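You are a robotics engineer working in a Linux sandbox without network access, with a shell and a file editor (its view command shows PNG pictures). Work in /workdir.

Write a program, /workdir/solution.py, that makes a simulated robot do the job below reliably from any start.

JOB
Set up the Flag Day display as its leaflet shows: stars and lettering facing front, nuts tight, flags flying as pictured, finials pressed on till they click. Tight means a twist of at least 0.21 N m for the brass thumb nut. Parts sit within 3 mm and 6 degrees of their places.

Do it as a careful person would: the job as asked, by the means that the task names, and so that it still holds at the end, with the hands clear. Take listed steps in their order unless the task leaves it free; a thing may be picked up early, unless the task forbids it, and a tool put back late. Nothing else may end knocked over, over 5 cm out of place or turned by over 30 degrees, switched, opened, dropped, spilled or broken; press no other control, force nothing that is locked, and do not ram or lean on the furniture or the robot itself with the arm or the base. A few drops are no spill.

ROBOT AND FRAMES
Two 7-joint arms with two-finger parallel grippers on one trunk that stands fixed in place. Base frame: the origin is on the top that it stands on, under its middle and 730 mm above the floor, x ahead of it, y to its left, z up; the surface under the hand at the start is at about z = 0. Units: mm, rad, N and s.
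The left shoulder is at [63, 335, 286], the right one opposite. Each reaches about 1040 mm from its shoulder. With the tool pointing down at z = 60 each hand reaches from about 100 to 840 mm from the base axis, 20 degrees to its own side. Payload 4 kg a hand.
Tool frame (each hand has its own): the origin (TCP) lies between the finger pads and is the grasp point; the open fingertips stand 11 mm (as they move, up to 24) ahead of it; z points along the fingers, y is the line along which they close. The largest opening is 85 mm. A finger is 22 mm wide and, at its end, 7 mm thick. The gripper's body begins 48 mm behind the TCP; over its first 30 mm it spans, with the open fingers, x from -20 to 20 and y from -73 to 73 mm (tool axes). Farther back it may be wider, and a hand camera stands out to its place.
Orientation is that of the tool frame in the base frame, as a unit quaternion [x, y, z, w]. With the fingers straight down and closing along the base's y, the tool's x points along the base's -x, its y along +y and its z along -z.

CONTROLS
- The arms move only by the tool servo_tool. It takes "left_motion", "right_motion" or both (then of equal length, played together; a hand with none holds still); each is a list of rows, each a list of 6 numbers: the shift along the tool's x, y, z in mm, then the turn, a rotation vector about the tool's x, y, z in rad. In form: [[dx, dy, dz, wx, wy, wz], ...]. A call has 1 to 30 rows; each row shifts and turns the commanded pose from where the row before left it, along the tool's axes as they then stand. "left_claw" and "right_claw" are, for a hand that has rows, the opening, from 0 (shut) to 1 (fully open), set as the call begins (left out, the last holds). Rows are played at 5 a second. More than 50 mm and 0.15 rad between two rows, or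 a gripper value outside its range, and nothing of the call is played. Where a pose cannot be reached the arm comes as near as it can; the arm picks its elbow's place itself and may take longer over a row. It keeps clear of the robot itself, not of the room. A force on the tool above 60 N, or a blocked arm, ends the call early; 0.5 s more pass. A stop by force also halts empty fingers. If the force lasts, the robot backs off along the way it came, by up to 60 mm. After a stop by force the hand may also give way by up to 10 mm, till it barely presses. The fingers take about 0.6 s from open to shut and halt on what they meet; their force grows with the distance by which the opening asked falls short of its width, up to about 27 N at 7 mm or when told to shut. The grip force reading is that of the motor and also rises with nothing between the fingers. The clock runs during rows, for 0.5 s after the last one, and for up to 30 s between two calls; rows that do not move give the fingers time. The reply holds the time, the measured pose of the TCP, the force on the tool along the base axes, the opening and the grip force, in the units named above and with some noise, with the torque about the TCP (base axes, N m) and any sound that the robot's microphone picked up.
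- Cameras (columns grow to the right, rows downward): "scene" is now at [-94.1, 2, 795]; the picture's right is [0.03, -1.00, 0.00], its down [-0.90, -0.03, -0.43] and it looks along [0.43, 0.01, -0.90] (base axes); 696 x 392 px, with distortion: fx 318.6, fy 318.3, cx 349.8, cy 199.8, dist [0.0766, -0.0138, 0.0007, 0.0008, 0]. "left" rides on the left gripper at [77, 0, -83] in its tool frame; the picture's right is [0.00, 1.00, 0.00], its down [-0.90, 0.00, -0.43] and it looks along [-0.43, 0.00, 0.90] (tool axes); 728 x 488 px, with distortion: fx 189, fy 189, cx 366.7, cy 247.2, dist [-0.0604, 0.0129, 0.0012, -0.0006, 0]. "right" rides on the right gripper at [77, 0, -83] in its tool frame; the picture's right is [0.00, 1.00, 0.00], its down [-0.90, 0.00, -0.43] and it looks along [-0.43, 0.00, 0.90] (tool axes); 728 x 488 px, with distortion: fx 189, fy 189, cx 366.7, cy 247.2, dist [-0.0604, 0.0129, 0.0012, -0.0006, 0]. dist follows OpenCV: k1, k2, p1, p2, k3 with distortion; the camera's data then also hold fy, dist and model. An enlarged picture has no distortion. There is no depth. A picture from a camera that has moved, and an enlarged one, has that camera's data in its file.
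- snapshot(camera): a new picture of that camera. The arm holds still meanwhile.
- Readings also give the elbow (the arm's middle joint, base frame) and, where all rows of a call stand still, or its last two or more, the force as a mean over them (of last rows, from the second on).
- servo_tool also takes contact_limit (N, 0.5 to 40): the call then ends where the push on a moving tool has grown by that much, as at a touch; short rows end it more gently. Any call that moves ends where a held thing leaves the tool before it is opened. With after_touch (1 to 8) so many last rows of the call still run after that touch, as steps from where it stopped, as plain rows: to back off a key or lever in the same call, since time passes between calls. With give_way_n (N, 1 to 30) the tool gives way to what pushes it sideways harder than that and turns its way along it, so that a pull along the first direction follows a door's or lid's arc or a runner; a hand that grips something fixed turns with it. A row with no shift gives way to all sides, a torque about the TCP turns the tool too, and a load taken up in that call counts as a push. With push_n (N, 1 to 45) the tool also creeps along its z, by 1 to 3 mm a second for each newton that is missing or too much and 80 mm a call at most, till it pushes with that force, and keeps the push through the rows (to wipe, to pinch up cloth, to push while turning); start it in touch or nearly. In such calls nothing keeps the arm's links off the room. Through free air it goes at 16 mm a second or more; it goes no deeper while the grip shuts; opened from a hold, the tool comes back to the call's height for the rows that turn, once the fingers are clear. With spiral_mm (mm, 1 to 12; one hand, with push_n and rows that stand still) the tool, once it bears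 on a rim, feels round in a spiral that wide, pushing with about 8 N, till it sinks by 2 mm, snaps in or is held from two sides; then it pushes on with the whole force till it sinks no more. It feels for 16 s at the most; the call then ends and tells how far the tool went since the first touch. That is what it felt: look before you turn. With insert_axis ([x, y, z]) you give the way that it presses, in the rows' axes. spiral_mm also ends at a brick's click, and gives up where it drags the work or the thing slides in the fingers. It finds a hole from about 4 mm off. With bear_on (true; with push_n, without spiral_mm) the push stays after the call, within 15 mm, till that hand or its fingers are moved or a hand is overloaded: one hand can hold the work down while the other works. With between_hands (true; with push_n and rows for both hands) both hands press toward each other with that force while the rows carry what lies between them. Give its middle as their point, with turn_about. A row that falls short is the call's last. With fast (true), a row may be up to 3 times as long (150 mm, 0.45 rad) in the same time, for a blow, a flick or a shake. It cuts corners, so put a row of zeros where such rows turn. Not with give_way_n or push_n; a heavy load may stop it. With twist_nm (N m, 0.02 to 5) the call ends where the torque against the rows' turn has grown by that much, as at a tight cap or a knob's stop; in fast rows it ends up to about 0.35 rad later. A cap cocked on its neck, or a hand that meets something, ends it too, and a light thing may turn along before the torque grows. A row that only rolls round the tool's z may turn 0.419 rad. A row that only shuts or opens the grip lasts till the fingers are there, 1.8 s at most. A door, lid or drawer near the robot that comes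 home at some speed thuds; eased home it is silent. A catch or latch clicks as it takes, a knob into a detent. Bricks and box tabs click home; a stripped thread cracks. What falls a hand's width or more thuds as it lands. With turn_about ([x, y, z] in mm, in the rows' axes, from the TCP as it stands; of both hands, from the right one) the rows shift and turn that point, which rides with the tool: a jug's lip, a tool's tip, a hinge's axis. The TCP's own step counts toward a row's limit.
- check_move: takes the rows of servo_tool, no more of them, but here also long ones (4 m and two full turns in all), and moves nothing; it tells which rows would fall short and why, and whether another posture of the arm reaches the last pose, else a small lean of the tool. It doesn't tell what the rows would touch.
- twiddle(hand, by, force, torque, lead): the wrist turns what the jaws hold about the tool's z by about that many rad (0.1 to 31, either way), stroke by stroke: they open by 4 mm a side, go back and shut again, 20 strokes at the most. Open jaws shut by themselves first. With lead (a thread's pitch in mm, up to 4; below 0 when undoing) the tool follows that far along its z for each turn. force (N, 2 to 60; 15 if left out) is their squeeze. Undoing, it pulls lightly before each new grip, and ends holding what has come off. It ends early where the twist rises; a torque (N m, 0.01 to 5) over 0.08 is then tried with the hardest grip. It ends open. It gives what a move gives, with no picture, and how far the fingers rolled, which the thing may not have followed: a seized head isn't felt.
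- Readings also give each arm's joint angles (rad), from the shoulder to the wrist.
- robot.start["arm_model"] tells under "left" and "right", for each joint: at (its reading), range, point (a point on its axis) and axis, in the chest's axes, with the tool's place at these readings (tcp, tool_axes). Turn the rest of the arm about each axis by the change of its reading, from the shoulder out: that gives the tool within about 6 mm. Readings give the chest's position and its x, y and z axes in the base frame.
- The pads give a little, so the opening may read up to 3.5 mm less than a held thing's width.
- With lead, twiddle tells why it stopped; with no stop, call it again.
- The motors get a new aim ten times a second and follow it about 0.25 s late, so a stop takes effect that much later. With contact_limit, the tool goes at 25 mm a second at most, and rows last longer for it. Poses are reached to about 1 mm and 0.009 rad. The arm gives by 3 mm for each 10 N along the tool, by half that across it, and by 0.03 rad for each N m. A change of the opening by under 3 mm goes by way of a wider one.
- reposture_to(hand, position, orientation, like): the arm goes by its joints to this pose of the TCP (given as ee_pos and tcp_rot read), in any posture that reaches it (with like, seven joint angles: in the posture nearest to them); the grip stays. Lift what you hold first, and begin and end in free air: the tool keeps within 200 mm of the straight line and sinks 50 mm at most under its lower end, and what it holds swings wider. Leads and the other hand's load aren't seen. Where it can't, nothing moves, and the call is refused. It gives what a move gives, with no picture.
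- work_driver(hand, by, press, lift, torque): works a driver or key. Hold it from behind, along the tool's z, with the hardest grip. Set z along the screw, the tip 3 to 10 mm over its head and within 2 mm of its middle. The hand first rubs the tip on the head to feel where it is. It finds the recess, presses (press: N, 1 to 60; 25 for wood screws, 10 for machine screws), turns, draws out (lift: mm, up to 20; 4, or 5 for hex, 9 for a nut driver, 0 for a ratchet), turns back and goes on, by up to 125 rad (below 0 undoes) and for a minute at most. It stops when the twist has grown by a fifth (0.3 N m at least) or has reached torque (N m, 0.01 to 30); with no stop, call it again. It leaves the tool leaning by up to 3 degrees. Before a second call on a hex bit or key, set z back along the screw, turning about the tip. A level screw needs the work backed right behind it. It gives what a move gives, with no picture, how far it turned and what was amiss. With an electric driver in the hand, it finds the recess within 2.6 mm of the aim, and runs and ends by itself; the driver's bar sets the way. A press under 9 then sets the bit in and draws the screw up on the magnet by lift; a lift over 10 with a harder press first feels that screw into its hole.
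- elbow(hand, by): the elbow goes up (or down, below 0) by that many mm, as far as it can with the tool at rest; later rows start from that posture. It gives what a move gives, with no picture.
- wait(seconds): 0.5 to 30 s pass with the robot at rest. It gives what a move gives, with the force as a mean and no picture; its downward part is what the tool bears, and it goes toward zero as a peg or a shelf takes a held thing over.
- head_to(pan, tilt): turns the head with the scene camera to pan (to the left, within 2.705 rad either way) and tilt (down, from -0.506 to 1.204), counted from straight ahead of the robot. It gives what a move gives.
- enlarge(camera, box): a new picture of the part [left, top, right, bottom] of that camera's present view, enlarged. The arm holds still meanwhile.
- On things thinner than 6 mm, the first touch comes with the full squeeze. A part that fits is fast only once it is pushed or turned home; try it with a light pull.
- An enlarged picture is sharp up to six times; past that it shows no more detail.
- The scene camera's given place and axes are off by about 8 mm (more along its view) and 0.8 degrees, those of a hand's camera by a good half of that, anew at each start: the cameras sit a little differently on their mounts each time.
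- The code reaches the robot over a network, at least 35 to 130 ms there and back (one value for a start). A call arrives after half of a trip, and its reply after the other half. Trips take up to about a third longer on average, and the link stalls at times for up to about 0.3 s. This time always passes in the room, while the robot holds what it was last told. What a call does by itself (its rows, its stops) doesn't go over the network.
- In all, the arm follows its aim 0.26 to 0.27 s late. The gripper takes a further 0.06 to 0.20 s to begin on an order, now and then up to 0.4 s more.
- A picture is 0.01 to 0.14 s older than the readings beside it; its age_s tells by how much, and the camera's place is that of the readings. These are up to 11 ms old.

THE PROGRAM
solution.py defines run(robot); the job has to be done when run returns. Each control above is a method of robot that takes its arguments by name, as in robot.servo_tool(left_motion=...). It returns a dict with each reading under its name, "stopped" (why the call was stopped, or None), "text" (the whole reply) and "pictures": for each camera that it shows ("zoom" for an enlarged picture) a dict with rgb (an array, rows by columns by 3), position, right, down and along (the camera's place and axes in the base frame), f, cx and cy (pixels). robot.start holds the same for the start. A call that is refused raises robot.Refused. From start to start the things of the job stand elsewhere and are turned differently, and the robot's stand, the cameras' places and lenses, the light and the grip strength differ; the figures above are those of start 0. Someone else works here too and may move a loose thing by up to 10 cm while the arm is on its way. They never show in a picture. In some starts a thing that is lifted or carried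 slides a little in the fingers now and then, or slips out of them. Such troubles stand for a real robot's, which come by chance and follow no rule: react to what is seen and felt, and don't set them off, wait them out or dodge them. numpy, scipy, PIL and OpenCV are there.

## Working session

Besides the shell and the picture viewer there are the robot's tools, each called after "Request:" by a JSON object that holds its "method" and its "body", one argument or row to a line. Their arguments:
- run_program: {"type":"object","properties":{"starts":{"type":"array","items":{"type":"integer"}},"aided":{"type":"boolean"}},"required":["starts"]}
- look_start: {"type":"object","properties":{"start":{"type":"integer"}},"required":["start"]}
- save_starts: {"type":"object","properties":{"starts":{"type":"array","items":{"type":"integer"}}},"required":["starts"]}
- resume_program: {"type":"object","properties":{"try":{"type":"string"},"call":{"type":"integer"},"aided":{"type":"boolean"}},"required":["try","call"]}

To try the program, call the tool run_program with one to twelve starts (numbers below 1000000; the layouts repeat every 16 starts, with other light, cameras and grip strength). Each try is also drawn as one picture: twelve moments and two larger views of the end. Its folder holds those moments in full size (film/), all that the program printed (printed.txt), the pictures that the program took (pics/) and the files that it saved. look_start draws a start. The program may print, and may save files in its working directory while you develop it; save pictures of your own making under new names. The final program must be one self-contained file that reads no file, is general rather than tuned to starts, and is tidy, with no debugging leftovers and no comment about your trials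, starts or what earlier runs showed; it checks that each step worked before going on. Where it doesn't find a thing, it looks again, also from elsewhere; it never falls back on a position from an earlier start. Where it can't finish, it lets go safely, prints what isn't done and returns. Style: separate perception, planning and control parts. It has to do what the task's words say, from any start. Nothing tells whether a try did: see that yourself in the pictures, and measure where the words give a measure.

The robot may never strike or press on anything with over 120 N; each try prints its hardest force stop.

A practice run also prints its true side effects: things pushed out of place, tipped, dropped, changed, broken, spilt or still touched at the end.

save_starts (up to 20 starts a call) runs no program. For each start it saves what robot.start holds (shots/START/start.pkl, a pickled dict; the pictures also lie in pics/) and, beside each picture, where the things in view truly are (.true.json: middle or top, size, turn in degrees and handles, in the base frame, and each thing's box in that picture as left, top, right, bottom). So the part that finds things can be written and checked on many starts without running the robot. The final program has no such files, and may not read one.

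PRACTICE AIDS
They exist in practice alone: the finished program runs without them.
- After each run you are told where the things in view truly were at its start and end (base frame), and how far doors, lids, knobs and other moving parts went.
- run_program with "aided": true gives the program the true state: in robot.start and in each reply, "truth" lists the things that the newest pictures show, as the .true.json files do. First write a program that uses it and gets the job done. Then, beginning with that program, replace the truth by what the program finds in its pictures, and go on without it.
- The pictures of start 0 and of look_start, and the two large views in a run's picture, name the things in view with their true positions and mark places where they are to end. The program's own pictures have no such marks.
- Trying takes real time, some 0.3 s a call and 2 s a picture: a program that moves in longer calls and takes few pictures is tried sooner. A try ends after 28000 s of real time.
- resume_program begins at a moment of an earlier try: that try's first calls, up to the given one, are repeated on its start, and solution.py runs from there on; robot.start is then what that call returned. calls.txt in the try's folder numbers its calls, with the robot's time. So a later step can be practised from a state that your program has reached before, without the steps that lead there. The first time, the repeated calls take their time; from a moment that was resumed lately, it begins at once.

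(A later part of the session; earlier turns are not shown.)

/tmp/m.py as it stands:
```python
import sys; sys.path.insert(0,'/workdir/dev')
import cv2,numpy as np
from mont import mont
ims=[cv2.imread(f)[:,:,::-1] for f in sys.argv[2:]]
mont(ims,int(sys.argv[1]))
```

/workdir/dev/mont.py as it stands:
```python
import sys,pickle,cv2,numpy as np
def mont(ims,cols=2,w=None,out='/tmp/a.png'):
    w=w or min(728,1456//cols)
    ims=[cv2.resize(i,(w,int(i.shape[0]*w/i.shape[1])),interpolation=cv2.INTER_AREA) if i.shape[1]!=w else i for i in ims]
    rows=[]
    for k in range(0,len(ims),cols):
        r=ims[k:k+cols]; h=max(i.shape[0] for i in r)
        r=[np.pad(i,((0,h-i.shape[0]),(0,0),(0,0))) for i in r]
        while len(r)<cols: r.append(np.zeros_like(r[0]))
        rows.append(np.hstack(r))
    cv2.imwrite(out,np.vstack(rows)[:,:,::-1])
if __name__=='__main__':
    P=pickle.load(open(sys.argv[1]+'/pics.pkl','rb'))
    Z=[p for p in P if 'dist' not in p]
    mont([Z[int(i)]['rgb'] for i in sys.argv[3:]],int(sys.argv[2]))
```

```bash
cd /workdir/runs/039_start115; grep -n "STOPPED" log.txt; sed -n "/^391 /,/^412 /p" log.txt | grep -v enlar | cut -c1-230; python3 /tmp/m.py 3 o034.jpg o035.jpg o036.jpg o060.jpg o062.jpg o070.jpg; ls film | head -20
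```

```text
671:* STOPPED no part for the left blue flag is to be found
391 servo {lim: 3.0} 12r[-3.74 1.22 4.16] r t816 p[243.7 112.1 237.7] F[0.5 0.2 0.9] w8.1 g33  row 6 (right) TOUCH
* enter [-1.08, -1.2] <-1.62 -1.25 26.63 | 0.01 0.29 0.04>
392 servo {lim: 3.0} 13r[-0.1 -2.53 5.48] r t819 p[241.3 112.7 234.5] F[0.2 1.0 3.0] w8.1 g33 
* enter [0.59, 1.4] <1.73 1.32 23.92 | 0.04 -0.35 0.04>
393 servo {lim: 6.0} 9r[-5.47 0.28 17.68] r t822 p[239.9 105.1 215.4] F[-0.6 1.1 -0.1] w8.1 g32 
394 servo {lim: 4.0} 13r[-2.92 0.11 8.51] r t825 p[240.3 102.5 208.8] F[-0.4 0.4 2.3] w8.1 g33 
* home <0.24 0.34 -3.78 | 0.03 -0.19 0.04>
395 servo  28r[-0.13 -0.01 0.37] r t831 p[239.6 103.4 208.8] F[-0.2 -1.2 2.1] w8.1 g33 
* stirred <-0.35 1.05 -3.51 | 0.01 0.29 0.04>
396 servo {lim: 4.7} 5r[-1.01 0.03 2.94] r t832 p[239.9 101.9 208.9] F[-0.5 1.0 6.1] w8.1 g33 
* home <-0.17 0.91 -3.91 | 0.11 -0.27 0.07>
397 servo {claw: 0.15} 2r0 r t834 p[239.8 102.1 208.9] F[0.3 0.0 0.2] w13.6 g0  heard=thud
398 servo  6r[17.86 -0.74 -52.01] r t836 p[239.6 121.6 256.0] F[-0.2 -0.5 0.2] w13.6 g0 
399 servo {claw: 1.0} 2r0 r t838 p[239.6 121.7 256.2] F[0.0 0.2 0.1] w85.1 g0 
400 repos  r t839 p[91.2 82.7 265.5] F[0.1 -0.1 -1.0] w85.1 g0 dq0.04 
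* flag fit[sup 0.12/0.00 n 18 v [-0.27 -0.03  0.  ] mr [-4.2 -8.2  0. ] sd [0.19 0.39 0.  ]] <-0.15 -0.09 0.00 | -0.13 -0.51 -12.50> 0.17 @o073
402 repos  r t849 p[59.7 139.8 316.5] F[-0.2 -0.3 0.2] w85.1 g0 dq0.01 
* flag fit[sup 0.13/0.00 n 16 v [0.15 0.21 0.  ] mr [-19. -12.   0.] sd [0.3  0.33 0.  ]] <0.33 -0.08 0.00 | -1.02 -0.79 -5.49> 0.16 @o074
404 repos  r t860 p[27.8 83.3 345.7] F[0.0 0.3 -1.1] w85.1 g0 dq0.04 
* flag fit[sup 0.10/0.09 n 16 v [0.18 0.07 0.  ] mr [-3.6  0.5  0. ] sd [0.2  0.38 0.  ]] <0.17 0.02 0.00 | -0.21 -0.01 -10.50> 0.20 @o075
* SETBACK the left blue flag is not seen in its place
406 servo {claw: 1.0} 2r0 r t862 p[27.8 83.2 345.9] F[-0.3 0.0 -0.3] w85.1 g0 
407 servo {lim: 10.0} 10r[14.96 0.85 -37.09] r t864 p[28.0 98.4 381.8] F[0.1 1.0 -0.2] w85.1 g0 
# checkpoint 407
408 repos  r t869 p[314.4 -176.6 316.8] F[-0.5 0.8 0.3] w85.1 g0 dq0.15 
410 servo  2r[-0.28 26.77 -13.22] r t870 p[339.9 -176.2 329.6] F[0.2 0.6 -0.6] w85.1 g0 
411 repos  r t873 p[134.3 -176.3 377.4] F[0.1 -0.1 -0.5] w85.1 g0 dq0.02 
412 servo  3r[-0.03 -0.02 60.0] r t874 p[133.5 -176.6 315.5] F[0.0 -0.8 0.3] w85.1 g0 
00_0s.png
01_40s.png
02_63s.png
03_108s.png
04_141s.png
05_202s.png
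06_268s.png
07_379s.png
08_468s.png
09_648s.png
10_758s.png
11_880s.png
```

View /tmp/a.png

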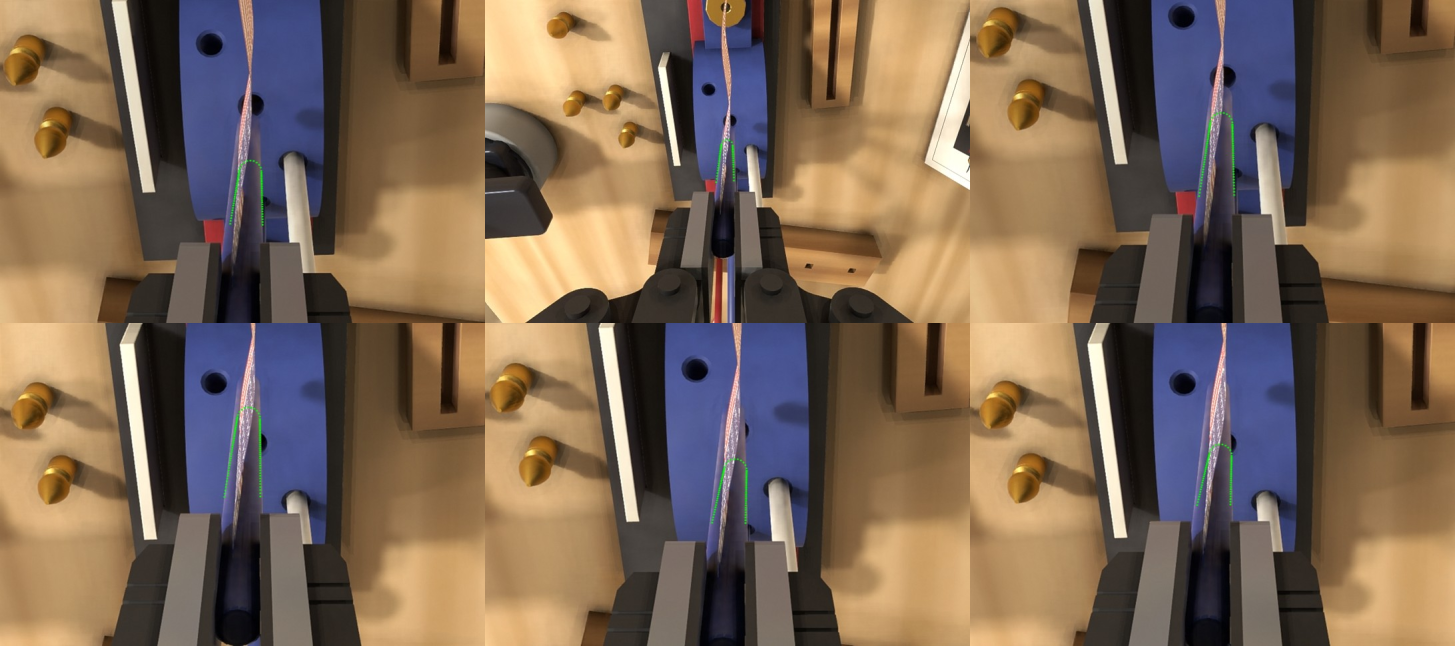

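```bash
cd /workdir/runs/039_start117; sed -n "/plan arch/,/^92 /p" log.txt | grep -v enlar | cut -c1-230 | head -60; ls *.jpg | head -30
```

```text
* plan arch right 0.07 <-0.00 0.00 42.00 | 180.00 0.00 180.00>
57 servo {claw: 0.78} 2r0 r t132 p[366.4 -60.8 93.6] F[0.1 -0.3 -0.2] w65.8 g0 
58 repos  r t136 p[371.5 261.8 126.5] F[0.9 0.5 0.1] w65.8 g0 dq0.01 
59 servo  2r[-0.03 -0.05 30.0] r t137 p[370.4 259.9 97.6] F[-0.4 0.8 1.1] w65.8 g0 
* pick arch <371.35 261.64 -0.00 | 0.00 0.00 -18.83> fit[sup 1.00/1.00 n 205 v [ 0.18 -0.71  0.  ] mr [ 0.   0.  -0.6] sd [0.05 0.04 0.  ]] @o005
61 servo {lim: 6.0} 13r[-0.4 -0.61 55.0] r t140 p[371.3 259.8 42.7] F[0.3 0.0 0.0] w65.8 g0 
62 servo {claw: 0.0} 3r0 r t142 p[371.3 259.8 42.8] F[-0.2 -0.9 -0.3] w54.0 g42 
63 servo  3r[0.0 0.0 -14.0] r t143 p[371.0 259.4 55.9] F[0.0 0.2 -2.1] w54.0 g43 
64 servo  2r[0.03 -1.56 -29.9] r t144 p[371.3 257.9 86.7] F[0.0 -0.3 -1.7] w54.0 g43 
65 repos  r t147 p[405.1 78.7 132.5] F[0.1 0.3 0.8] w0.0 g32 dq0.44  stopped=stopped (right hand): the held thing left the tool; the commanded pose is now the measured one stopped (right hand)=the held thing left the tool; the com
* setback while seating: the right arm did not get across: stopped (right hand): the held thing left the tool; the commanded pose is now the measured one
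* SETBACK the right arm did not get across: stopped (right hand): the held thing left the tool; the commanded pose is now the measured one
66 servo {claw: 0.69} 2r0 r t148 p[404.6 79.8 132.1] F[0.5 -0.4 0.3] w59.4 g0 
67 servo {lim: 10.0} 9r[0.22 0.05 -40.0] r t151 p[404.8 80.0 172.2] F[-0.3 -0.4 -0.1] w59.4 g0 
# checkpoint 67
68 servo {claw: 1.0} 2r0 r t152 p[404.8 80.0 172.1] F[0.2 0.0 -0.5] w85.2 g0 
69 repos  r t162 p[377.2 127.7 247.0] F[-0.7 -0.4 0.2] w85.2 g0 dq0.02 
* seen arch <393.75 192.40 -0.00 | 0.00 0.00 142.89> fit[sup 0.92/0.82 n 88 v [-1.23  2.35  0.  ] mr [  0.    0.  -19.4] sd [0.19 0.19 0.  ]]
* seen nut <477.23 101.79 -0.00 | 0.00 0.00 12.56> fit[sup 0.90/0.60 n 18 v [-1.31 -0.39  0.  ] mr [0.  0.  9.7] sd [0.38 0.37 0.  ]]
* seen finial <192.20 -89.71 0.00 | 0.00 0.00 0.00> fit[sup 0.93/0.82 n 28 v [ 0.27 -0.19  0.  ] mr [0. 0. 0.] sd [0.37 0.26 0.  ]]
* seen finial <207.36 -29.25 0.00 | 0.00 0.00 0.00> fit[sup 0.93/0.75 n 26 v [ 0.   -0.26  0.  ] mr [0. 0. 0.] sd [0.45 0.26 0.  ]]
* seen finial <160.60 -26.89 0.00 | 0.00 0.00 0.00> fit[sup 1.00/1.00 n 28 v [ 0.09 -0.35  0.  ] mr [0. 0. 0.] sd [0.45 0.25 0.  ]]
* seen finial <195.66 27.68 0.00 | 0.00 0.00 0.00> fit[sup 1.00/1.00 n 28 v [-0.3   0.21  0.  ] mr [0. 0. 0.] sd [0.46 0.25 0.  ]]
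* seen plaque <481.11 -21.35 5.00 | 0.00 0.00 108.73> fit[sup 0.99/0.97 n 81 v [ 0.6  -3.21  0.  ] mr [ 0.   0.  12.7] sd [0.16 0.41 0.  ]]
71 repos  r t164 p[391.9 170.4 246.7] F[0.7 0.4 -1.0] w85.2 g0 dq0.02 
* seen arch <393.61 191.43 -0.00 | 0.00 0.00 142.24> fit[sup 0.95/0.88 n 97 v [ 0.85 -0.45  0.  ] mr [  0.    0.  -30.7] sd [0.19 0.19 0.  ]]
* seen finial <197.83 -85.50 7.50 | -0.00 88.60 -141.82> fit[sup 0.93/0.82 n 27 v [-0.05  0.29  0.  ] mr [ 0.  0. 38.] sd [0.39 0.41 0.  ]]
* seen nut <476.66 101.12 -0.00 | 0.00 0.00 -2.35> fit[sup 0.81/0.60 n 17 v [-1.41 -0.2   0.  ] mr [  0.    0.  -41.1] sd [0.31 0.32 0.  ]]
* seen finial <207.06 -29.40 0.00 | 0.00 0.00 0.00> fit[sup 0.97/0.91 n 28 v [ 0.19 -0.04  0.  ] mr [0. 0. 0.] sd [0.41 0.26 0.  ]]
* seen finial <145.05 -34.60 7.50 | 0.00 88.60 25.89> fit[sup 0.86/0.67 n 25 v [ 0.93 -0.22  0.  ] mr [ 0.  0. 33.] sd [0.62 0.57 0.  ]]
* seen finial <195.32 27.53 0.00 | 0.00 0.00 0.00> fit[sup 0.97/0.92 n 28 v [-0.22 -0.21  0.  ] mr [0. 0. 0.] sd [0.43 0.25 0.  ]]
* seen plaque <481.62 -23.21 5.00 | 0.00 0.00 108.75> fit[sup 1.00/1.00 n 66 v [ 0.01 -0.06  0.  ] mr [ 0.   0.  13.2] sd [0.17 0.4  0.  ]]
73 repos  r t168 p[392.3 -30.5 246.7] F[0.4 0.7 0.3] w85.2 g0 dq0.04 
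* seen nut <468.42 -156.55 -0.00 | 0.00 0.00 13.25> fit[sup 0.96/0.80 n 23 v [-0.48  0.21  0.  ] mr [ 0.   0.  21.9] sd [0.29 0.34 0.  ]]
* seen finial <326.11 -220.57 0.00 | 0.00 0.00 0.00> fit[sup 0.86/0.75 n 25 v [-0.4  -0.15  0.  ] mr [0. 0. 0.] sd [0.29 0.25 0.  ]]
* seen nut <476.52 101.67 -0.00 | 0.00 0.00 13.61> fit[sup 0.75/0.67 n 15 v [-1.14  0.79  0.  ] mr [ 0.   0.  28.1] sd [0.54 0.65 0.  ]]
* seen finial <193.16 -90.29 0.00 | 0.00 0.00 0.00> fit[sup 1.00/1.00 n 29 v [0.07 0.19 0.  ] mr [0. 0. 0.] sd [0.51 0.26 0.  ]]
* seen finial <161.03 -27.54 0.00 | 0.00 0.00 0.00> fit[sup 1.00/1.00 n 30 v [-0.03 -0.25  0.  ] mr [0. 0. 0.] sd [0.56 0.3  0.  ]]
* seen finial <207.57 -29.90 0.00 | 0.00 0.00 0.00> fit[sup 1.00/1.00 n 30 v [ 0.2  -0.04  0.  ] mr [0. 0. 0.] sd [0.51 0.31 0.  ]]
* seen finial <181.78 34.85 7.50 | -0.00 88.60 -29.89> fit[sup 0.92/0.71 n 22 v [4.74 0.62 0.  ] mr [   0.     0.  -102.8] sd [1.22 0.89 0.  ]]
* seen plaque <481.91 -23.63 5.00 | 0.00 0.00 108.78> fit[sup 1.00/1.00 n 50 v [ 0.08 -0.47  0.  ] mr [ 0.   0.  13.6] sd [0.18 0.43 0.  ]]
75 repos  r t172 p[162.0 170.0 246.8] F[0.1 -0.2 -0.4] w85.2 g0 dq0.01 
* seen arch <395.16 193.14 -0.00 | 0.00 0.00 143.72> fit[sup 0.78/0.17 n 116 v [-2.35  2.27  0.  ] mr [ 0.   0.  -4.9] sd [0.22 0.16 0.  ]]
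* seen finial <191.68 -89.88 0.00 | 0.00 0.00 0.00> fit[sup 0.88/0.78 n 21 v [-0.73  0.86  0.  ] mr [0. 0. 0.] sd [0.2  0.37 0.  ]]
* seen finial <206.25 -29.21 0.00 | 0.00 0.00 0.00> fit[sup 0.97/0.92 n 28 v [-0.3 -0.1  0. ] mr [0. 0. 0.] sd [0.19 0.23 0.  ]]
* seen finial <159.91 -26.85 0.00 | 0.00 0.00 0.00> fit[sup 0.96/0.90 n 27 v [-0.25 -0.49  0.  ] mr [0. 0. 0.] sd [0.23 0.27 0.  ]]
* seen finial <194.73 27.55 0.00 | 0.00 0.00 0.00> fit[sup 0.93/0.91 n 27 v [-0.5  -0.26  0.  ] mr [0. 0. 0.] sd [0.22 0.26 0.  ]]
* seen plaque <338.21 421.95 5.00 | 0.00 0.00 -0.07> fit[sup 0.74/0.50 n 26 v [-3.72 -1.49  0.  ] mr [ 0.   0.  -1.2] sd [0.94 0.38 0.  ]]
* plan arch right 0.10 <-4.16 0.00 41.56 | 180.00 12.00 180.00>
77 servo {claw: 0.78} 2r0 r t174 p[162.1 169.9 247.2] F[0.1 0.0 0.5] w66.3 g0 
78 repos  r t186 p[382.1 202.3 125.3] F[-0.9 -1.1 -0.5] w66.3 g0 dq0.02 
79 servo  2r[6.21 -0.05 29.34] r t187 p[380.6 201.5 95.9] F[-0.2 -0.9 0.3] w66.3 g0 
* pick arch <395.16 193.14 -0.00 | 0.00 0.00 -36.28> fit[sup 0.55/0.09 n 108 v [-3.23 -3.78  0.  ] mr [  0.    0.  -43.5] sd [0.09 0.09 0.  ]] @o006
* SETBACK the part for the arch is not where it was
81 servo {claw: 0.84} 2r0 r t188 p[380.6 201.3 95.8] F[-0.4 -0.3 0.2] w71.2 g0 
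82 servo {lim: 10.0} 10r[-8.32 0.0 -39.13] r t191 p[382.8 203.4 135.4] F[0.5 0.4 -0.7] w71.2 g0 
# checkpoint 82
83 servo {claw: 1.0} 2r0 r t192 p[382.9 203.4 135.3] F[-0.4 -0.2 -1.2] w85.3 g0 
84 repos  r t197 p[355.2 156.0 247.2] F[0.0 0.6 -0.3] w85.3 g0 dq0.01 
* seen arch <391.43 190.80 -0.00 | 0.00 0.00 141.51> fit[sup 0.82/0.08 n 94 v [-4.65  1.41  0.  ] mr [  0.    0.  -43.5] sd [0.21 0.18 0.  ]]
o001.jpg
o002.jpg
o003.jpg
o004.jpg
o005.jpg
o006.jpg
o007.jpg
o008.jpg
o009.jpg
o010.jpg
```

```bash
cd /workdir/runs/039_start124; sed -n "/plan right nut/,/^235 /p" log.txt | grep -v "enlar\|^\* enter\|TOUCH" | cut -c1-200 | head -110
```

```text
* plan right nut right 0.16 <-0.00 0.00 26.75 | 180.00 0.00 180.00>
133 servo {claw: 0.47} 2r0 r t305 p[370.0 64.8 124.9] F[0.4 0.3 0.3] w39.3 g0 
134 servo  3r[-0.99 -0.01 -30.05] r t307 p[369.9 64.4 154.8] F[0.3 -0.1 0.3] w39.3 g0 
135 repos  r t309 p[481.3 70.9 81.3] F[0.6 0.0 0.2] w39.3 g0 dq0.01 
* pick right nut <481.52 70.75 -0.00 | 0.00 0.00 -125.10> fit[sup 0.99/0.97 n 118 v [ 0.49 -0.34  0.  ] mr [  0.    0.  -25.2] sd [0.03 0.03 0.  ]] @o014
137 servo {lim: 6.0} 13r[0.01 0.61 55.0] r t312 p[482.5 70.3 26.0] F[0.5 0.3 0.9] w39.3 g0 
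138 servo {claw: 0.0} 3r0 r t314 p[482.6 70.4 26.3] F[0.1 -0.8 0.7] w28.0 g43 
139 servo  3r[0.0 0.0 -14.0] r t315 p[482.2 69.9 40.4] F[0.3 -0.1 -0.3] w28.0 g42 
140 servo  3r[-0.35 0.49 -59.65] r t317 p[483.2 68.8 101.4] F[-0.2 -0.5 0.3] w0.0 g17 
141 repos  r t318 p[481.7 66.4 101.4] F[-0.2 -0.7 0.4] w0.0 g34 dq0.66  stopped=stopped (right hand): the held thing left the tool; the commanded pose is now the measured one stopped (right hand)=the 
* setback while seating: the right arm did not get across: stopped (right hand): the held thing left the tool; the commanded pose is now the measured one
* SETBACK the right arm did not get across: stopped (right hand): the held thing left the tool; the commanded pose is now the measured one
142 servo {claw: 0.39} 2r0 r t319 p[481.4 66.8 101.5] F[-0.1 -0.3 0.0] w32.8 g0 
143 servo {lim: 10.0} 9r[-0.14 0.11 -40.0] r t322 p[481.6 67.3 141.3] F[0.2 0.4 -0.3] w32.8 g0 
# checkpoint 143
* plan right nut right 0.31 <-0.00 0.00 26.75 | 180.00 0.00 180.00>
144 servo {claw: 0.47} 2r0 r t323 p[481.6 67.3 141.2] F[0.3 0.0 0.4] w40.0 g0 
145 repos  r t324 p[482.4 70.8 81.7] F[0.1 0.6 0.3] w40.0 g0 dq0.01 
* pick right nut <482.01 70.41 -0.00 | 0.00 0.00 -126.54> fit[sup 0.00/0.00 n 0 v [0. 0. 0.] mr [0. 0. 0.] sd [30. 30.  0.]] @o015
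* SETBACK the part for the right nut is not where it was
147 servo {claw: 0.53} 2r0 r t326 p[482.4 70.6 81.6] F[0.6 0.4 -1.0] w44.6 g0 
148 servo {lim: 10.0} 9r[0.0 0.0 -40.0] r t328 p[481.8 70.0 121.7] F[0.3 0.8 -0.4] w44.6 g0 
# checkpoint 148
149 servo {claw: 1.0} 2r0 r t329 p[481.8 70.0 121.6] F[0.4 1.1 -0.4] w84.9 g0 
150 repos  r t336 p[454.3 117.6 247.0] F[-0.2 0.2 0.5] w84.9 g0 dq0.02 
* seen nut <511.21 40.07 -0.00 | 0.00 0.00 9.06> fit[sup 1.00/1.00 n 20 v [ 0.29 -0.25  0.  ] mr [  0.    0.  -51.3] sd [0.35 0.39 0.  ]]
* seen finial <224.83 -133.63 7.50 | -0.00 88.60 -145.54> fit[sup 0.91/0.80 n 21 v [1.03 0.61 0.  ] mr [  0.    0.  -26.8] sd [0.63 0.46 0.  ]]
* seen finial <149.58 -46.85 7.50 | 0.00 88.60 -163.76> fit[sup 0.90/0.25 n 28 v [-1.89  0.76  0.  ] mr [ 0.   0.  73.9] sd [0.69 0.49 0.  ]]
* seen finial <203.36 -1.38 7.50 | -0.00 88.60 -169.29> fit[sup 1.00/1.00 n 30 v [ 0.07 -0.62  0.  ] mr [  0.    0.  -22.5] sd [0.55 0.49 0.  ]]
* seen finial <244.71 39.14 0.00 | 0.00 0.00 0.00> fit[sup 1.00/1.00 n 30 v [ 0.13 -0.17  0.  ] mr [0. 0. 0.] sd [0.53 0.26 0.  ]]
* seen finial <250.75 86.06 0.00 | 0.00 0.00 0.00> fit[sup 1.00/1.00 n 30 v [-0.83 -0.14  0.  ] mr [0. 0. 0.] sd [0.54 0.27 0.  ]]
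* seen plaque <470.66 -44.39 5.00 | 0.00 0.00 97.77> fit[sup 0.78/0.57 n 58 v [-0.05 -0.92  0.  ] mr [ 0.   0.  30.9] sd [0.1  0.31 0.  ]]
* plan right nut right 0.31 <-0.00 0.00 26.75 | 180.00 0.00 180.00>
152 servo {claw: 0.47} 2r0 r t339 p[454.2 117.6 246.7] F[-0.1 0.7 -0.3] w40.6 g0 
153 repos  r t347 p[511.6 40.1 81.9] F[0.1 0.4 -0.8] w40.6 g0 dq0.03 
* pick right nut <511.21 40.07 -0.00 | 0.00 0.00 -110.94> fit[sup 0.96/0.89 n 114 v [-0.25  1.93  0.  ] mr [   0.     0.  -108.8] sd [0.03 0.04 0.  ]] @o016
* SETBACK the fingers met something on their way to the part for the right nut
156 servo {claw: 0.54} 2r0 r t351 p[510.9 41.3 45.2] F[-0.9 0.5 0.4] w45.2 g0 
157 servo {lim: 10.0} 9r[0.0 0.0 -40.0] r t353 p[510.5 40.6 85.4] F[-0.5 -0.1 0.2] w45.4 g0 
# checkpoint 157
158 servo {claw: 1.0} 2r0 r t355 p[510.5 40.6 85.4] F[0.2 -0.2 0.3] w85.1 g0 
159 servo  3r[-0.95 -0.15 -30.77] r t356 p[510.3 40.3 115.9] F[0.4 1.4 -0.8] w85.1 g0 
160 repos  r t358 p[483.7 -8.0 247.6] F[0.2 -0.1 -0.6] w85.1 g0 dq0.01 
* seen nut <510.65 40.50 -0.00 | 0.00 0.00 27.92> fit[sup 0.95/0.75 n 19 v [-0.77  0.16  0.  ] mr [ 0.   0.  68.5] sd [0.35 0.38 0.  ]]
* seen finial <250.33 86.53 -0.00 | 0.00 0.00 0.00> fit[sup 1.00/1.00 n 30 v [-0.29 -0.01  0.  ] mr [0. 0. 0.] sd [0.5  0.24 0.  ]]
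* seen finial <244.13 39.60 -0.00 | 0.00 0.00 0.00> fit[sup 0.97/0.75 n 28 v [-0.7  -0.05  0.  ] mr [0. 0. 0.] sd [0.62 0.28 0.  ]]
* seen finial <177.79 -5.57 7.50 | 0.00 88.60 10.35> fit[sup 0.97/0.80 n 29 v [0.71 0.75 0.  ] mr [  0.    0.  -28.8] sd [0.81 0.6  0.  ]]
* seen plaque <470.75 -44.44 5.00 | 0.00 0.00 97.88> fit[sup 0.98/0.95 n 41 v [0.39 0.22 0.  ] mr [ 0.   0.  32.8] sd [0.17 0.74 0.  ]]
* plan right nut right 0.45 <-0.00 0.00 26.75 | 180.00 0.00 180.00>
162 servo {claw: 0.47} 2r0 r t360 p[483.4 -7.5 247.2] F[-0.2 -1.0 0.7] w40.3 g0 
163 repos  r t362 p[510.8 40.5 81.5] F[0.6 0.5 -0.9] w40.3 g0 dq0.01 
* pick right nut <510.65 40.50 -0.00 | 0.00 0.00 -122.08> fit[sup 0.92/0.81 n 109 v [0.14 1.61 0.  ] mr [ 0.  0. 83.] sd [0.03 0.04 0.  ]] @o017
166 servo {claw: 0.0} 3r0 r t367 p[509.3 42.9 29.7] F[0.6 -0.3 0.2] w28.1 g42 
167 servo  3r[0.0 0.0 -14.0] r t368 p[509.1 42.7 43.8] F[-0.6 -0.6 0.2] w28.1 g43 
168 servo  4r[-0.18 -1.78 -60.76] r t370 p[507.9 43.8 104.9] F[-0.3 -0.6 -0.1] w28.1 g42 
169 repos  r t372 p[384.9 -130.2 164.0] F[0.1 -0.2 0.4] w28.1 g43 dq0.04 
170 servo  3r[0.0 0.0 60.0] r t373 p[385.0 -128.9 103.7] F[-0.7 0.2 -0.9] w28.1 g42 
* in hand <1.55 0.52 -3.22 | 0.80 0.79 0.16> fit[sup 0.96/0.93 n 150 v [ 1.74  0.32 -3.22] mr [13.9 13.8  2.6] sd [0.32 0.05 0.44]] @o018
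* base [-0.44, 0.25, 0.0] fit[sup 0.99/0.96 n 176 v [-0.44  0.26  0.  ] mr [ 0.   0.  -0.1] sd [0.11 0.04 0.  ]] @o019
# checkpoint 172
173 servo {lim: 3.0} 4r[2.51 3.75 12.77] r t375 p[388.5 -130.9 90.9] F[-0.1 0.3 -0.7] w28.1 g42 
* touch off <0.11 4.33 6.60 | 0.34 0.09 0.23>
175 servo  2r[-0.06 -0.06 -4.0] r t379 p[388.0 -131.5 87.3] F[0.3 0.2 -0.1] w28.1 g42 
* in hand <-3.05 -0.21 -0.20 | -0.42 3.43 -0.36> fit[sup 0.84/0.77 n 136 v [-2.24 -0.11 -0.11] mr [-7.4 59.8 -5.7] sd [0.11 0.07 0.1 ]] @o020
177 servo {lim: 4.0} 2r[-1.29 -3.99 0.86] r t380 p[385.1 -129.0 86.3] F[-0.5 -0.3 -0.2] w28.1 g43 
180 servo  3r[-1.32 -0.12 -17.95] r t386 p[385.5 -129.4 101.0] F[0.1 0.2 -0.9] w28.1 g42 
* in hand <0.26 -0.14 -0.09 | -0.54 0.02 -0.15> fit[sup 0.88/0.77 n 142 v [ 0.26 -0.01 -0.09] mr [-9.5  0.4 -2.6] sd [0.11 0.06 0.1 ]] @o021
* base [-0.11, 0.49, 0.0] fit[sup 0.98/0.90 n 179 v [-0.11  0.53  0.  ] mr [ 0.   0.  -0.4] sd [0.11 0.04 0.  ]] @o022
183 servo {lim: 4.0} 4r[1.4 0.31 14.71] r t388 p[385.8 -128.5 86.0] F[-0.7 0.2 0.6] w28.1 g43 
192 servo  3r[-1.33 0.05 -17.95] r t404 p[385.4 -128.1 102.0] F[0.0 0.7 -0.4] w28.1 g43 
* in hand <0.08 -0.05 -0.09 | -0.48 -0.02 -0.01> fit[sup 0.88/0.81 n 142 v [ 0.07  0.06 -0.09] mr [-8.3 -0.3 -0.2] sd [0.11 0.06 0.1 ]] @o023
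* base [0.04, 0.44, 0.0] fit[sup 0.99/0.90 n 183 v [0.04 0.47 0.  ] mr [ 0.   0.  -0.3] sd [0.1  0.04 0.  ]] @o024
195 servo {lim: 4.0} 4r[1.03 1.13 14.58] r t406 p[386.3 -128.8 87.0] F[-1.1 -0.3 -0.3] w28.1 g43 
202 servo {lim: 3.0} 10r[2.07 -0.23 3.65] r t420 p[387.1 -127.2 79.2] F[0.2 -0.1 -1.1] w28.1 g43 
* roll -2.60 1.50
203 servo  12r[1.08 3.29 -0.22] r t423 p[387.2 -131.3 79.6] F[1.7 -2.1 -2.5] w28.1 g43 
204 servo {claw: 0.42} 13r[1.72 1.35 3.3] r t428 p[385.6 -128.2 77.2] F[-0.2 0.7 -0.1] w35.6 g0 
205 servo {'twist_nm': 0.16 claw: 0.0} 13r[0.0 0.0 0.65] r t432 p[384.7 -128.7 78.3] F[-2.6 -0.7 6.7] w15.9 g43 
* stroke 5.53 [1.3, 0.79, 1.14, 2.07, -0.93, 0.93, -0.53] [151.0, -41.2, 577.9]
* setback while seating: the right nut is not on its stud
* SETBACK the right nut is not on its stud
206 servo {claw: 0.39} 2r0 r t434 p[384.8 -128.7 78.3] F[-0.6 -0.3 -0.6] w32.5 g0 
207 servo {lim: 10.0} 9r[0.0 -0.0 -40.0] r t436 p[385.1 -129.4 116.1] F[0.1 -0.1 0.2] w32.5 g0 
# checkpoint 207
208 servo {claw: 1.0} 2r0 r t438 p[385.1 -129.5 115.9] F[-0.2 -0.7 -0.7] w85.3 g0 
209 servo  5r[0.28 0.04 -99.63] r t440 p[385.2 -129.6 215.1] F[0.2 0.0 0.4] w85.3 g0 
210 repos  r t449 p[432.3 -156.5 277.2] F[-0.4 -0.4 0.3] w85.3 g0 dq0.00 
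211 servo  3r[-0.11 0.06 30.0] r t450 p[433.0 -156.4 246.8] F[0.0 0.4 0.6] w85.3 g0 
* seen finial <218.63 -137.46 0.00 | 0.00 0.00 0.00> fit[sup 0.93/0.33 n 27 v [0.46 0.04 0.  ] mr [0. 0. 0.] sd [0.32 0.19 0.  ]]
* seen plaque <470.18 -44.12 5.00 | 0.00 0.00 98.04> fit[sup 0.75/0.48 n 39 v [-0.66 -1.02  0.  ] mr [ 0.   0.  35.6] sd [0.18 0.44 0.  ]]
* seen plaque <430.40 -336.17 5.00 | 0.00 0.00 85.18> fit[sup 0.53/0.47 n 21 v [-4.67  6.48  0.  ] mr [ 0.   0.  20.6] sd [0.27 1.48 0.  ]]
* seen plaque <527.17 -48.00 5.00 | 0.00 0.00 90.53> fit[sup 0.59/0.48 n 29 v [3.22 2.77 0.  ] mr [  0.    0.  -95.5] sd [0.31 0.59 0.  ]]
* seen plaque <535.16 67.06 5.00 | 0.00 0.00 87.30> fit[sup 0.66/0.39 n 39 v [3.52 4.47 0.  ] mr [ 0.   0.  57.5] sd [0.21 0.51 0.  ]]
* seen plaque <426.36 -269.51 5.00 | 0.00 0.00 112.86> fit[sup 0.60/0.32 n 24 v [ 0.1  -6.11  0.  ] mr [   0.     0.  -124.7] sd [0.62 1.33 0.  ]]
213 repos  r t452 p[467.9 -79.8 246.6] F[1.0 0.2 -0.4] w85.3 g0 dq0.03 
* seen finial <218.69 -137.68 0.00 | 0.00 0.00 0.00> fit[sup 0.97/0.67 n 29 v [ 0.32 -0.12  0.  ] mr [0. 0. 0.] sd [0.29 0.22 0.  ]]
* seen plaque <411.05 -377.48 5.00 | 0.00 0.00 86.04> fit[sup 0.60/0.42 n 24 v [ 0.23 -6.07  0.  ] mr [ 0.   0.  35.6] sd [0.34 0.96 0.  ]]
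* seen plaque <470.21 -44.49 5.00 | 0.00 0.00 97.98> fit[sup 0.70/0.30 n 33 v [-0.43 -0.57  0.  ] mr [ 0.   0.  34.6] sd [0.2  0.51 0.  ]]
* seen plaque <410.07 -277.53 5.00 | 0.00 0.00 95.89> fit[sup 0.66/0.53 n 27 v [ 1.44 -2.53  0.  ] mr [ 0.   0.  -1.9] sd [0.29 0.77 0.  ]]
* seen plaque <413.93 -366.27 5.00 | 0.00 0.00 99.04> fit[sup 0.53/0.44 n 20 v [ 3.37 -3.34  0.  ] mr [ 0.  0. 53.] sd [0.36 1.63 0.  ]]
215 repos  r t455 p[467.3 -280.4 247.2] F[-0.2 -1.2 -0.3] w85.3 g0 dq0.00 
* seen plaque <525.67 -167.72 5.00 | 0.00 0.00 87.46> fit[sup 0.88/0.75 n 45 v [1.02 1.72 0.  ] mr [   0.    0. -149.] sd [0.18 0.48 0.  ]]
* seen plaque <470.02 -44.70 5.00 | 0.00 0.00 97.99> fit[sup 0.74/0.46 n 54 v [-0.68 -0.34  0.  ] mr [ 0.   0.  34.7] sd [0.12 0.32 0.  ]]
* seen plaque <293.50 -182.06 5.00 | 0.00 0.00 1.11> fit[sup 0.67/0.62 n 50 v [ 6.26 -3.86  0.  ] mr [ 0.   0.  19.4] sd [0.54 0.1  0.  ]]
* seen plaque <528.63 -48.81 5.00 | 0.00 0.00 91.70> fit[sup 0.67/0.58 n 43 v [1.34 2.14 0.  ] mr [  0.   0. -75.] sd [0.2  0.73 0.  ]]
* seen plaque <600.23 -217.60 5.00 | 0.00 0.00 3.76> fit[sup 0.68/0.38 n 23 v [ 7.21 -0.86  0.  ] mr [ 0.   0.  65.7] sd [1.16 0.33 0.  ]]
217 repos  r t459 p[237.3 -79.9 247.2] F[-0.2 -0.4 0.1] w85.3 g0 dq0.07 
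* seen finial <249.99 86.59 0.00 | 0.00 0.00 0.00> fit[sup 0.93/0.80 n 26 v [-0.23 -0.03  0.  ] mr [0. 0. 0.] sd [0.27 0.31 0.  ]]
* seen finial <243.48 39.60 0.00 | 0.00 0.00 0.00> fit[sup 0.97/0.90 n 28 v [-0.    0.16  0.  ] mr [0. 0. 0.] sd [0.3  0.29 0.  ]]
* seen finial <144.51 -47.75 0.00 | 0.00 0.00 0.00> fit[sup 1.00/1.00 n 40 v [-0.44  0.06  0.  ] mr [0. 0. 0.] sd [0.26 0.24 0.  ]]
```

```bash
cd /workdir/runs; sed -n "/^153 /,/^156 /p;/^163 /,/^166 /p" 039_start124/log.txt | cut -c1-200; grep -n "^\* enter" 039_start124/log.txt | sed -n 4,30p | cut -c1-90;  python3 /tmp/m.py 3 039_start117/o006.jpg 039_start117/o008.jpg 039_start124/o016.jpg 039_start124/o017.jpg 039_start124/o018.jpg 039_start124/o020.jpg
```

```text
153 repos  r t347 p[511.6 40.1 81.9] F[0.1 0.4 -0.8] w40.6 g0 dq0.03 
154 enlar {'right' 'box': [311 208 432 289]}
* pick right nut <511.21 40.07 -0.00 | 0.00 0.00 -110.94> fit[sup 0.96/0.89 n 114 v [-0.25  1.93  0.  ] mr [   0.     0.  -108.8] sd [0.03 0.04 0.  ]] @o016
155 servo {lim: 6.0} 13r[1.66 -0.97 55.0] r t350 p[509.9 41.5 45.0] F[-0.3 -0.2 -0.6] w40.6 g0  row 10 (right) TOUCH
* SETBACK the fingers met something on their way to the part for the right nut
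156 servo {claw: 0.54} 2r0 r t351 p[510.9 41.3 45.2] F[-0.9 0.5 0.4] w45.2 g0 
163 repos  r t362 p[510.8 40.5 81.5] F[0.6 0.5 -0.9] w40.3 g0 dq0.01 
164 enlar {'right' 'box': [311 208 433 289]}
* pick right nut <510.65 40.50 -0.00 | 0.00 0.00 -122.08> fit[sup 0.92/0.81 n 109 v [0.14 1.61 0.  ] mr [ 0.  0. 83.] sd [0.03 0.04 0.  ]] @o017
165 servo {lim: 6.0} 13r[1.46 -0.65 55.0] r t365 p[508.8 42.6 29.3] F[-0.8 0.2 1.0] w40.3 g0  row 13 (right) TOUCH
166 servo {claw: 0.0} 3r0 r t367 p[509.3 42.9 29.7] F[0.6 -0.3 0.2] w28.1 g42 
300:* enter [0.0, 0.0] <-0.43 -0.94 10.09 | -0.18 0.07 -0.06>
302:* enter [0.22, 0.67] <-0.04 0.00 10.09 | -0.18 0.07 -0.06>
310:* enter [0.0, 0.0] <-0.14 -0.01 10.20 | -0.50 0.03 -0.19>
312:* enter [0.67, 0.0] <0.08 -0.04 10.20 | -0.50 0.03 -0.19>
314:* enter [0.64, 0.82] <1.15 1.17 10.10 | -0.50 0.03 -0.19>
316:* enter [0.66, -0.88] <1.04 -0.93 10.20 | -0.50 0.03 -0.19>
318:* enter [-0.63, 0.75] <-0.52 0.85 9.80 | -0.50 0.03 -0.19>
320:* enter [-0.65, -0.86] <-0.71 -0.54 10.10 | -0.36 0.10 -0.18>
322:* enter [0.97, 0.11] <0.67 0.29 10.10 | -0.50 0.03 -0.19>
324:* enter [0.01, -1.31] <-0.14 -1.65 9.90 | -0.36 0.10 -0.18>
332:* enter [0.0, 0.0] <-0.14 0.85 9.92 | -0.14 -0.01 -0.17>
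334:* enter [0.07, -0.62] <-0.04 -0.07 10.02 | -0.14 -0.01 -0.17>
336:* enter [0.68, -0.87] <0.68 -0.80 9.92 | -0.14 -0.01 -0.17>
338:* enter [-0.74, -0.77] <-2.02 -0.92 9.42 | -0.11 0.10 -0.17>
340:* enter [-0.49, -0.66] <-0.54 -0.81 10.22 | -0.14 -0.01 -0.17>
342:* enter [1.06, 0.2] <0.74 0.37 10.22 | -0.14 -0.01 -0.17>
344:* enter [-0.73, 0.01] <-1.87 -0.27 5.72 | -0.14 -0.01 -0.17>
```

View /tmp/a.png

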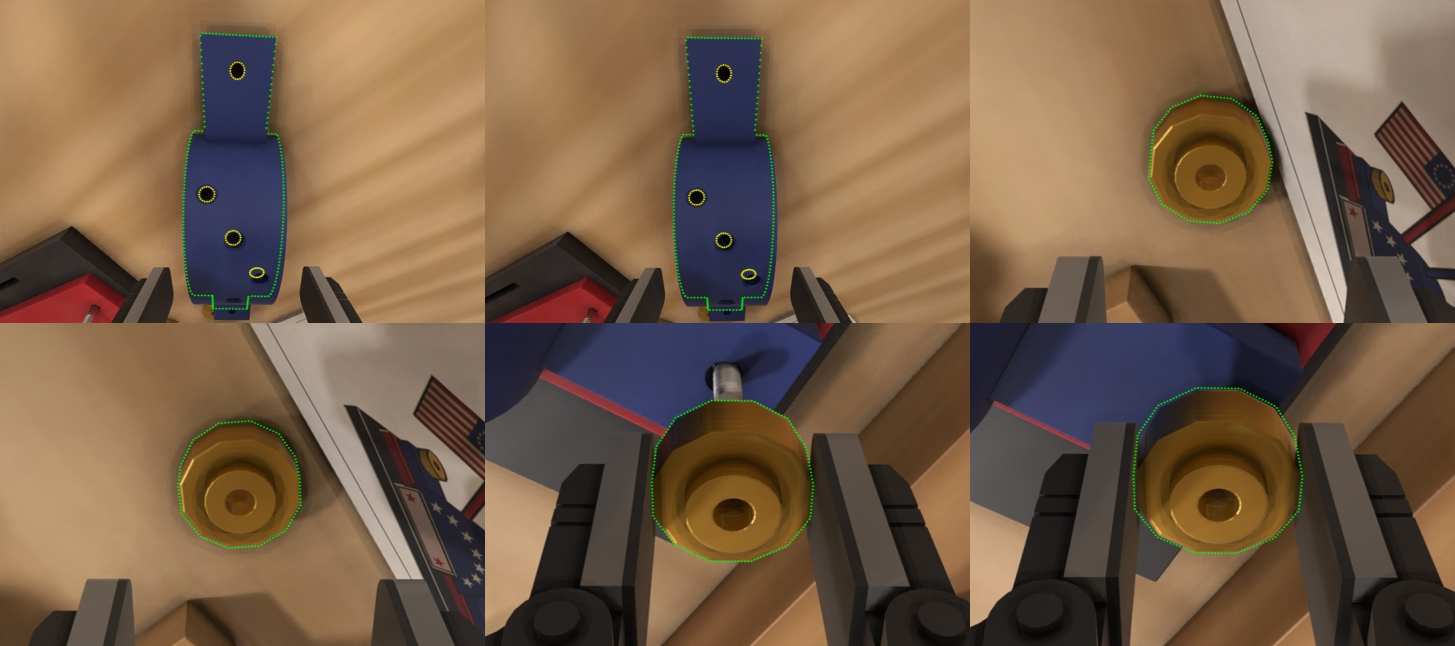

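```bash
cd /workdir/runs; grep -n "twist \|SETBACK\|STOPPED\|REFUSED" 039_start119/log.txt | cut -c1-160; echo; L=$(grep -n "^\* twist " 039_start123/log.txt | head -1 | cut -d: -f1); sed -n "$((L-3)),\$p" 039_start123/log.txt | grep "^\* \|TOUCH\|claw: 0.0" | cut -c1-250 | sed 's/fit\[sup \([^ ]*\) n [^@<]*\]\]/[\1]/g'
```

```text
583:REFUSED reposture_to {'hand': 'left', 'position': [370.80402896646325, -279.3052812107607, 289.12280187971993], 'like': [1.055418967730325, 0.91700166149940
607:* twist left red flag -0.50
608:* SETBACK no place to look from
609:* SETBACK no place to look from
610:* SETBACK no place to look from
611:* SETBACK no place to look from
612:* SETBACK no place to look from
613:* SETBACK no place to look from
614:* STOPPED no place to look from

* flag [0.59/0.00] <-0.23 -0.24 0.00 | -1.66 0.08 -0.50> 0.94 @o063
* twist left red flag -0.50
* flag [0.84/0.60] <-0.99 -0.67 0.02 | -1.03 0.55 -5.51> 0.78 @o064
* twist right red flag -5.51
443 servo {claw: 0.0} 3r0 l t987 p[320.3 97.1 176.8] F[0.4 0.3 1.1] w15.1 g21 
* flag [0.82/0.00] <-0.83 0.18 0.00 | 0.90 0.06 -1.00> 0.99 @o065
* twist left blue flag -3.00
455 servo {claw: 0.0} 3r0 l t1011 p[300.8 -141.0 240.0] F[0.0 -0.1 0.0] w15.2 g20 
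* flag [0.72/0.20] <0.08 0.61 0.01 | 2.22 -0.30 12.49> 0.94 @o066
* twist right blue flag 14.50
464 servo {lim: 3.0} 13r[0.0 0.0 55.0] l t1030 p[310.2 38.9 243.1] F[0.3 -0.1 0.2] w27.6 g0  row 13 (left) TOUCH
* flag [0.71/0.00] <0.25 0.23 0.00 | 1.37 -0.22 -8.00> 0.81 @o067
* twist white flag -6.01
471 servo {claw: 0.0} 3r0 l t1043 p[293.7 -50.6 271.7] F[-0.6 -0.6 -0.2] w16.0 g21 
* flag [0.72/0.14] <-0.62 0.04 -0.01 | -1.35 -0.13 -0.50> 0.90 @o068
* twist left red flag -0.50
* flag [0.87/0.80] <-0.30 -0.75 0.01 | -1.63 -0.21 0.00> 0.71 @o069
* twist right red flag 0.00
* flag [0.81/0.00] <-0.89 0.12 -0.00 | 1.22 -0.01 2.00> 0.99 @o070
* twist left blue flag 0.00
* flag [0.88/0.36] <0.04 0.72 0.02 | 2.63 -0.31 12.49> 0.96 @o071
* twist right blue flag 14.51
490 servo {claw: 0.0} 3r0 l t1079 p[309.8 36.6 237.2] F[-0.2 0.1 0.0] w15.2 g20 
* flag [0.75/0.12] <-0.13 -0.13 -0.00 | 1.12 -0.37 -2.50> 0.84 @o072
* twist white flag -0.50
* flag [0.71/0.17] <-0.58 0.03 -0.01 | -1.47 -0.10 -0.50> 0.89 @o073
* twist left red flag -0.50
* flag [0.97/0.97] <-0.47 -0.57 -0.00 | -0.26 -0.28 6.00> 0.96 @o074
* twist right red flag 6.00
505 servo {lim: 3.0} 12r[14.24 0.0 53.13] l t1109 p[321.3 94.9 179.3] F[0.0 0.5 -0.4] w28.8 g0  row 12 (left) TOUCH
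* flag [0.79/0.00] <-0.89 0.27 0.00 | 1.18 -0.03 2.00> 0.99 @o075
* twist left blue flag 0.00
* flag [0.89/0.00] <0.34 0.58 0.01 | 1.89 -0.26 -3.01> 0.94 @o076
* twist right blue flag -1.01
* flag [0.84/0.00] <0.99 0.11 0.01 | 1.24 -0.44 -2.51> 0.99 @o077
* twist white flag -0.51
* flag [0.70/0.17] <-0.58 0.10 -0.01 | -1.46 -0.14 -0.50> 0.90 @o078
* twist left red flag -0.50
* flag [0.98/0.97] <-0.13 -0.38 0.00 | -0.40 -0.33 6.00> 0.95 @o079
* twist right red flag 6.00
527 servo {claw: 0.0} 3r0 l t1152 p[321.1 97.3 178.2] F[0.4 0.6 1.3] w15.6 g21 
* flag [0.81/0.00] <-0.97 0.23 0.00 | 1.22 -0.00 2.00> 0.99 @o080
* twist left blue flag 0.00
* flag [0.96/0.95] <-0.08 -0.02 -0.00 | -0.23 -0.10 -8.00> 0.95 @o081
* twist right blue flag -6.00
541 servo {claw: 0.0} 3r0 l t1181 p[302.1 35.0 238.6] F[0.5 -0.5 0.7] w15.7 g21 
* flag [0.83/0.17] <0.50 0.50 0.01 | 1.44 -0.41 -2.51> 0.99 @o082
* twist white flag -0.51
* STOPPED the flags do not stay straight
```

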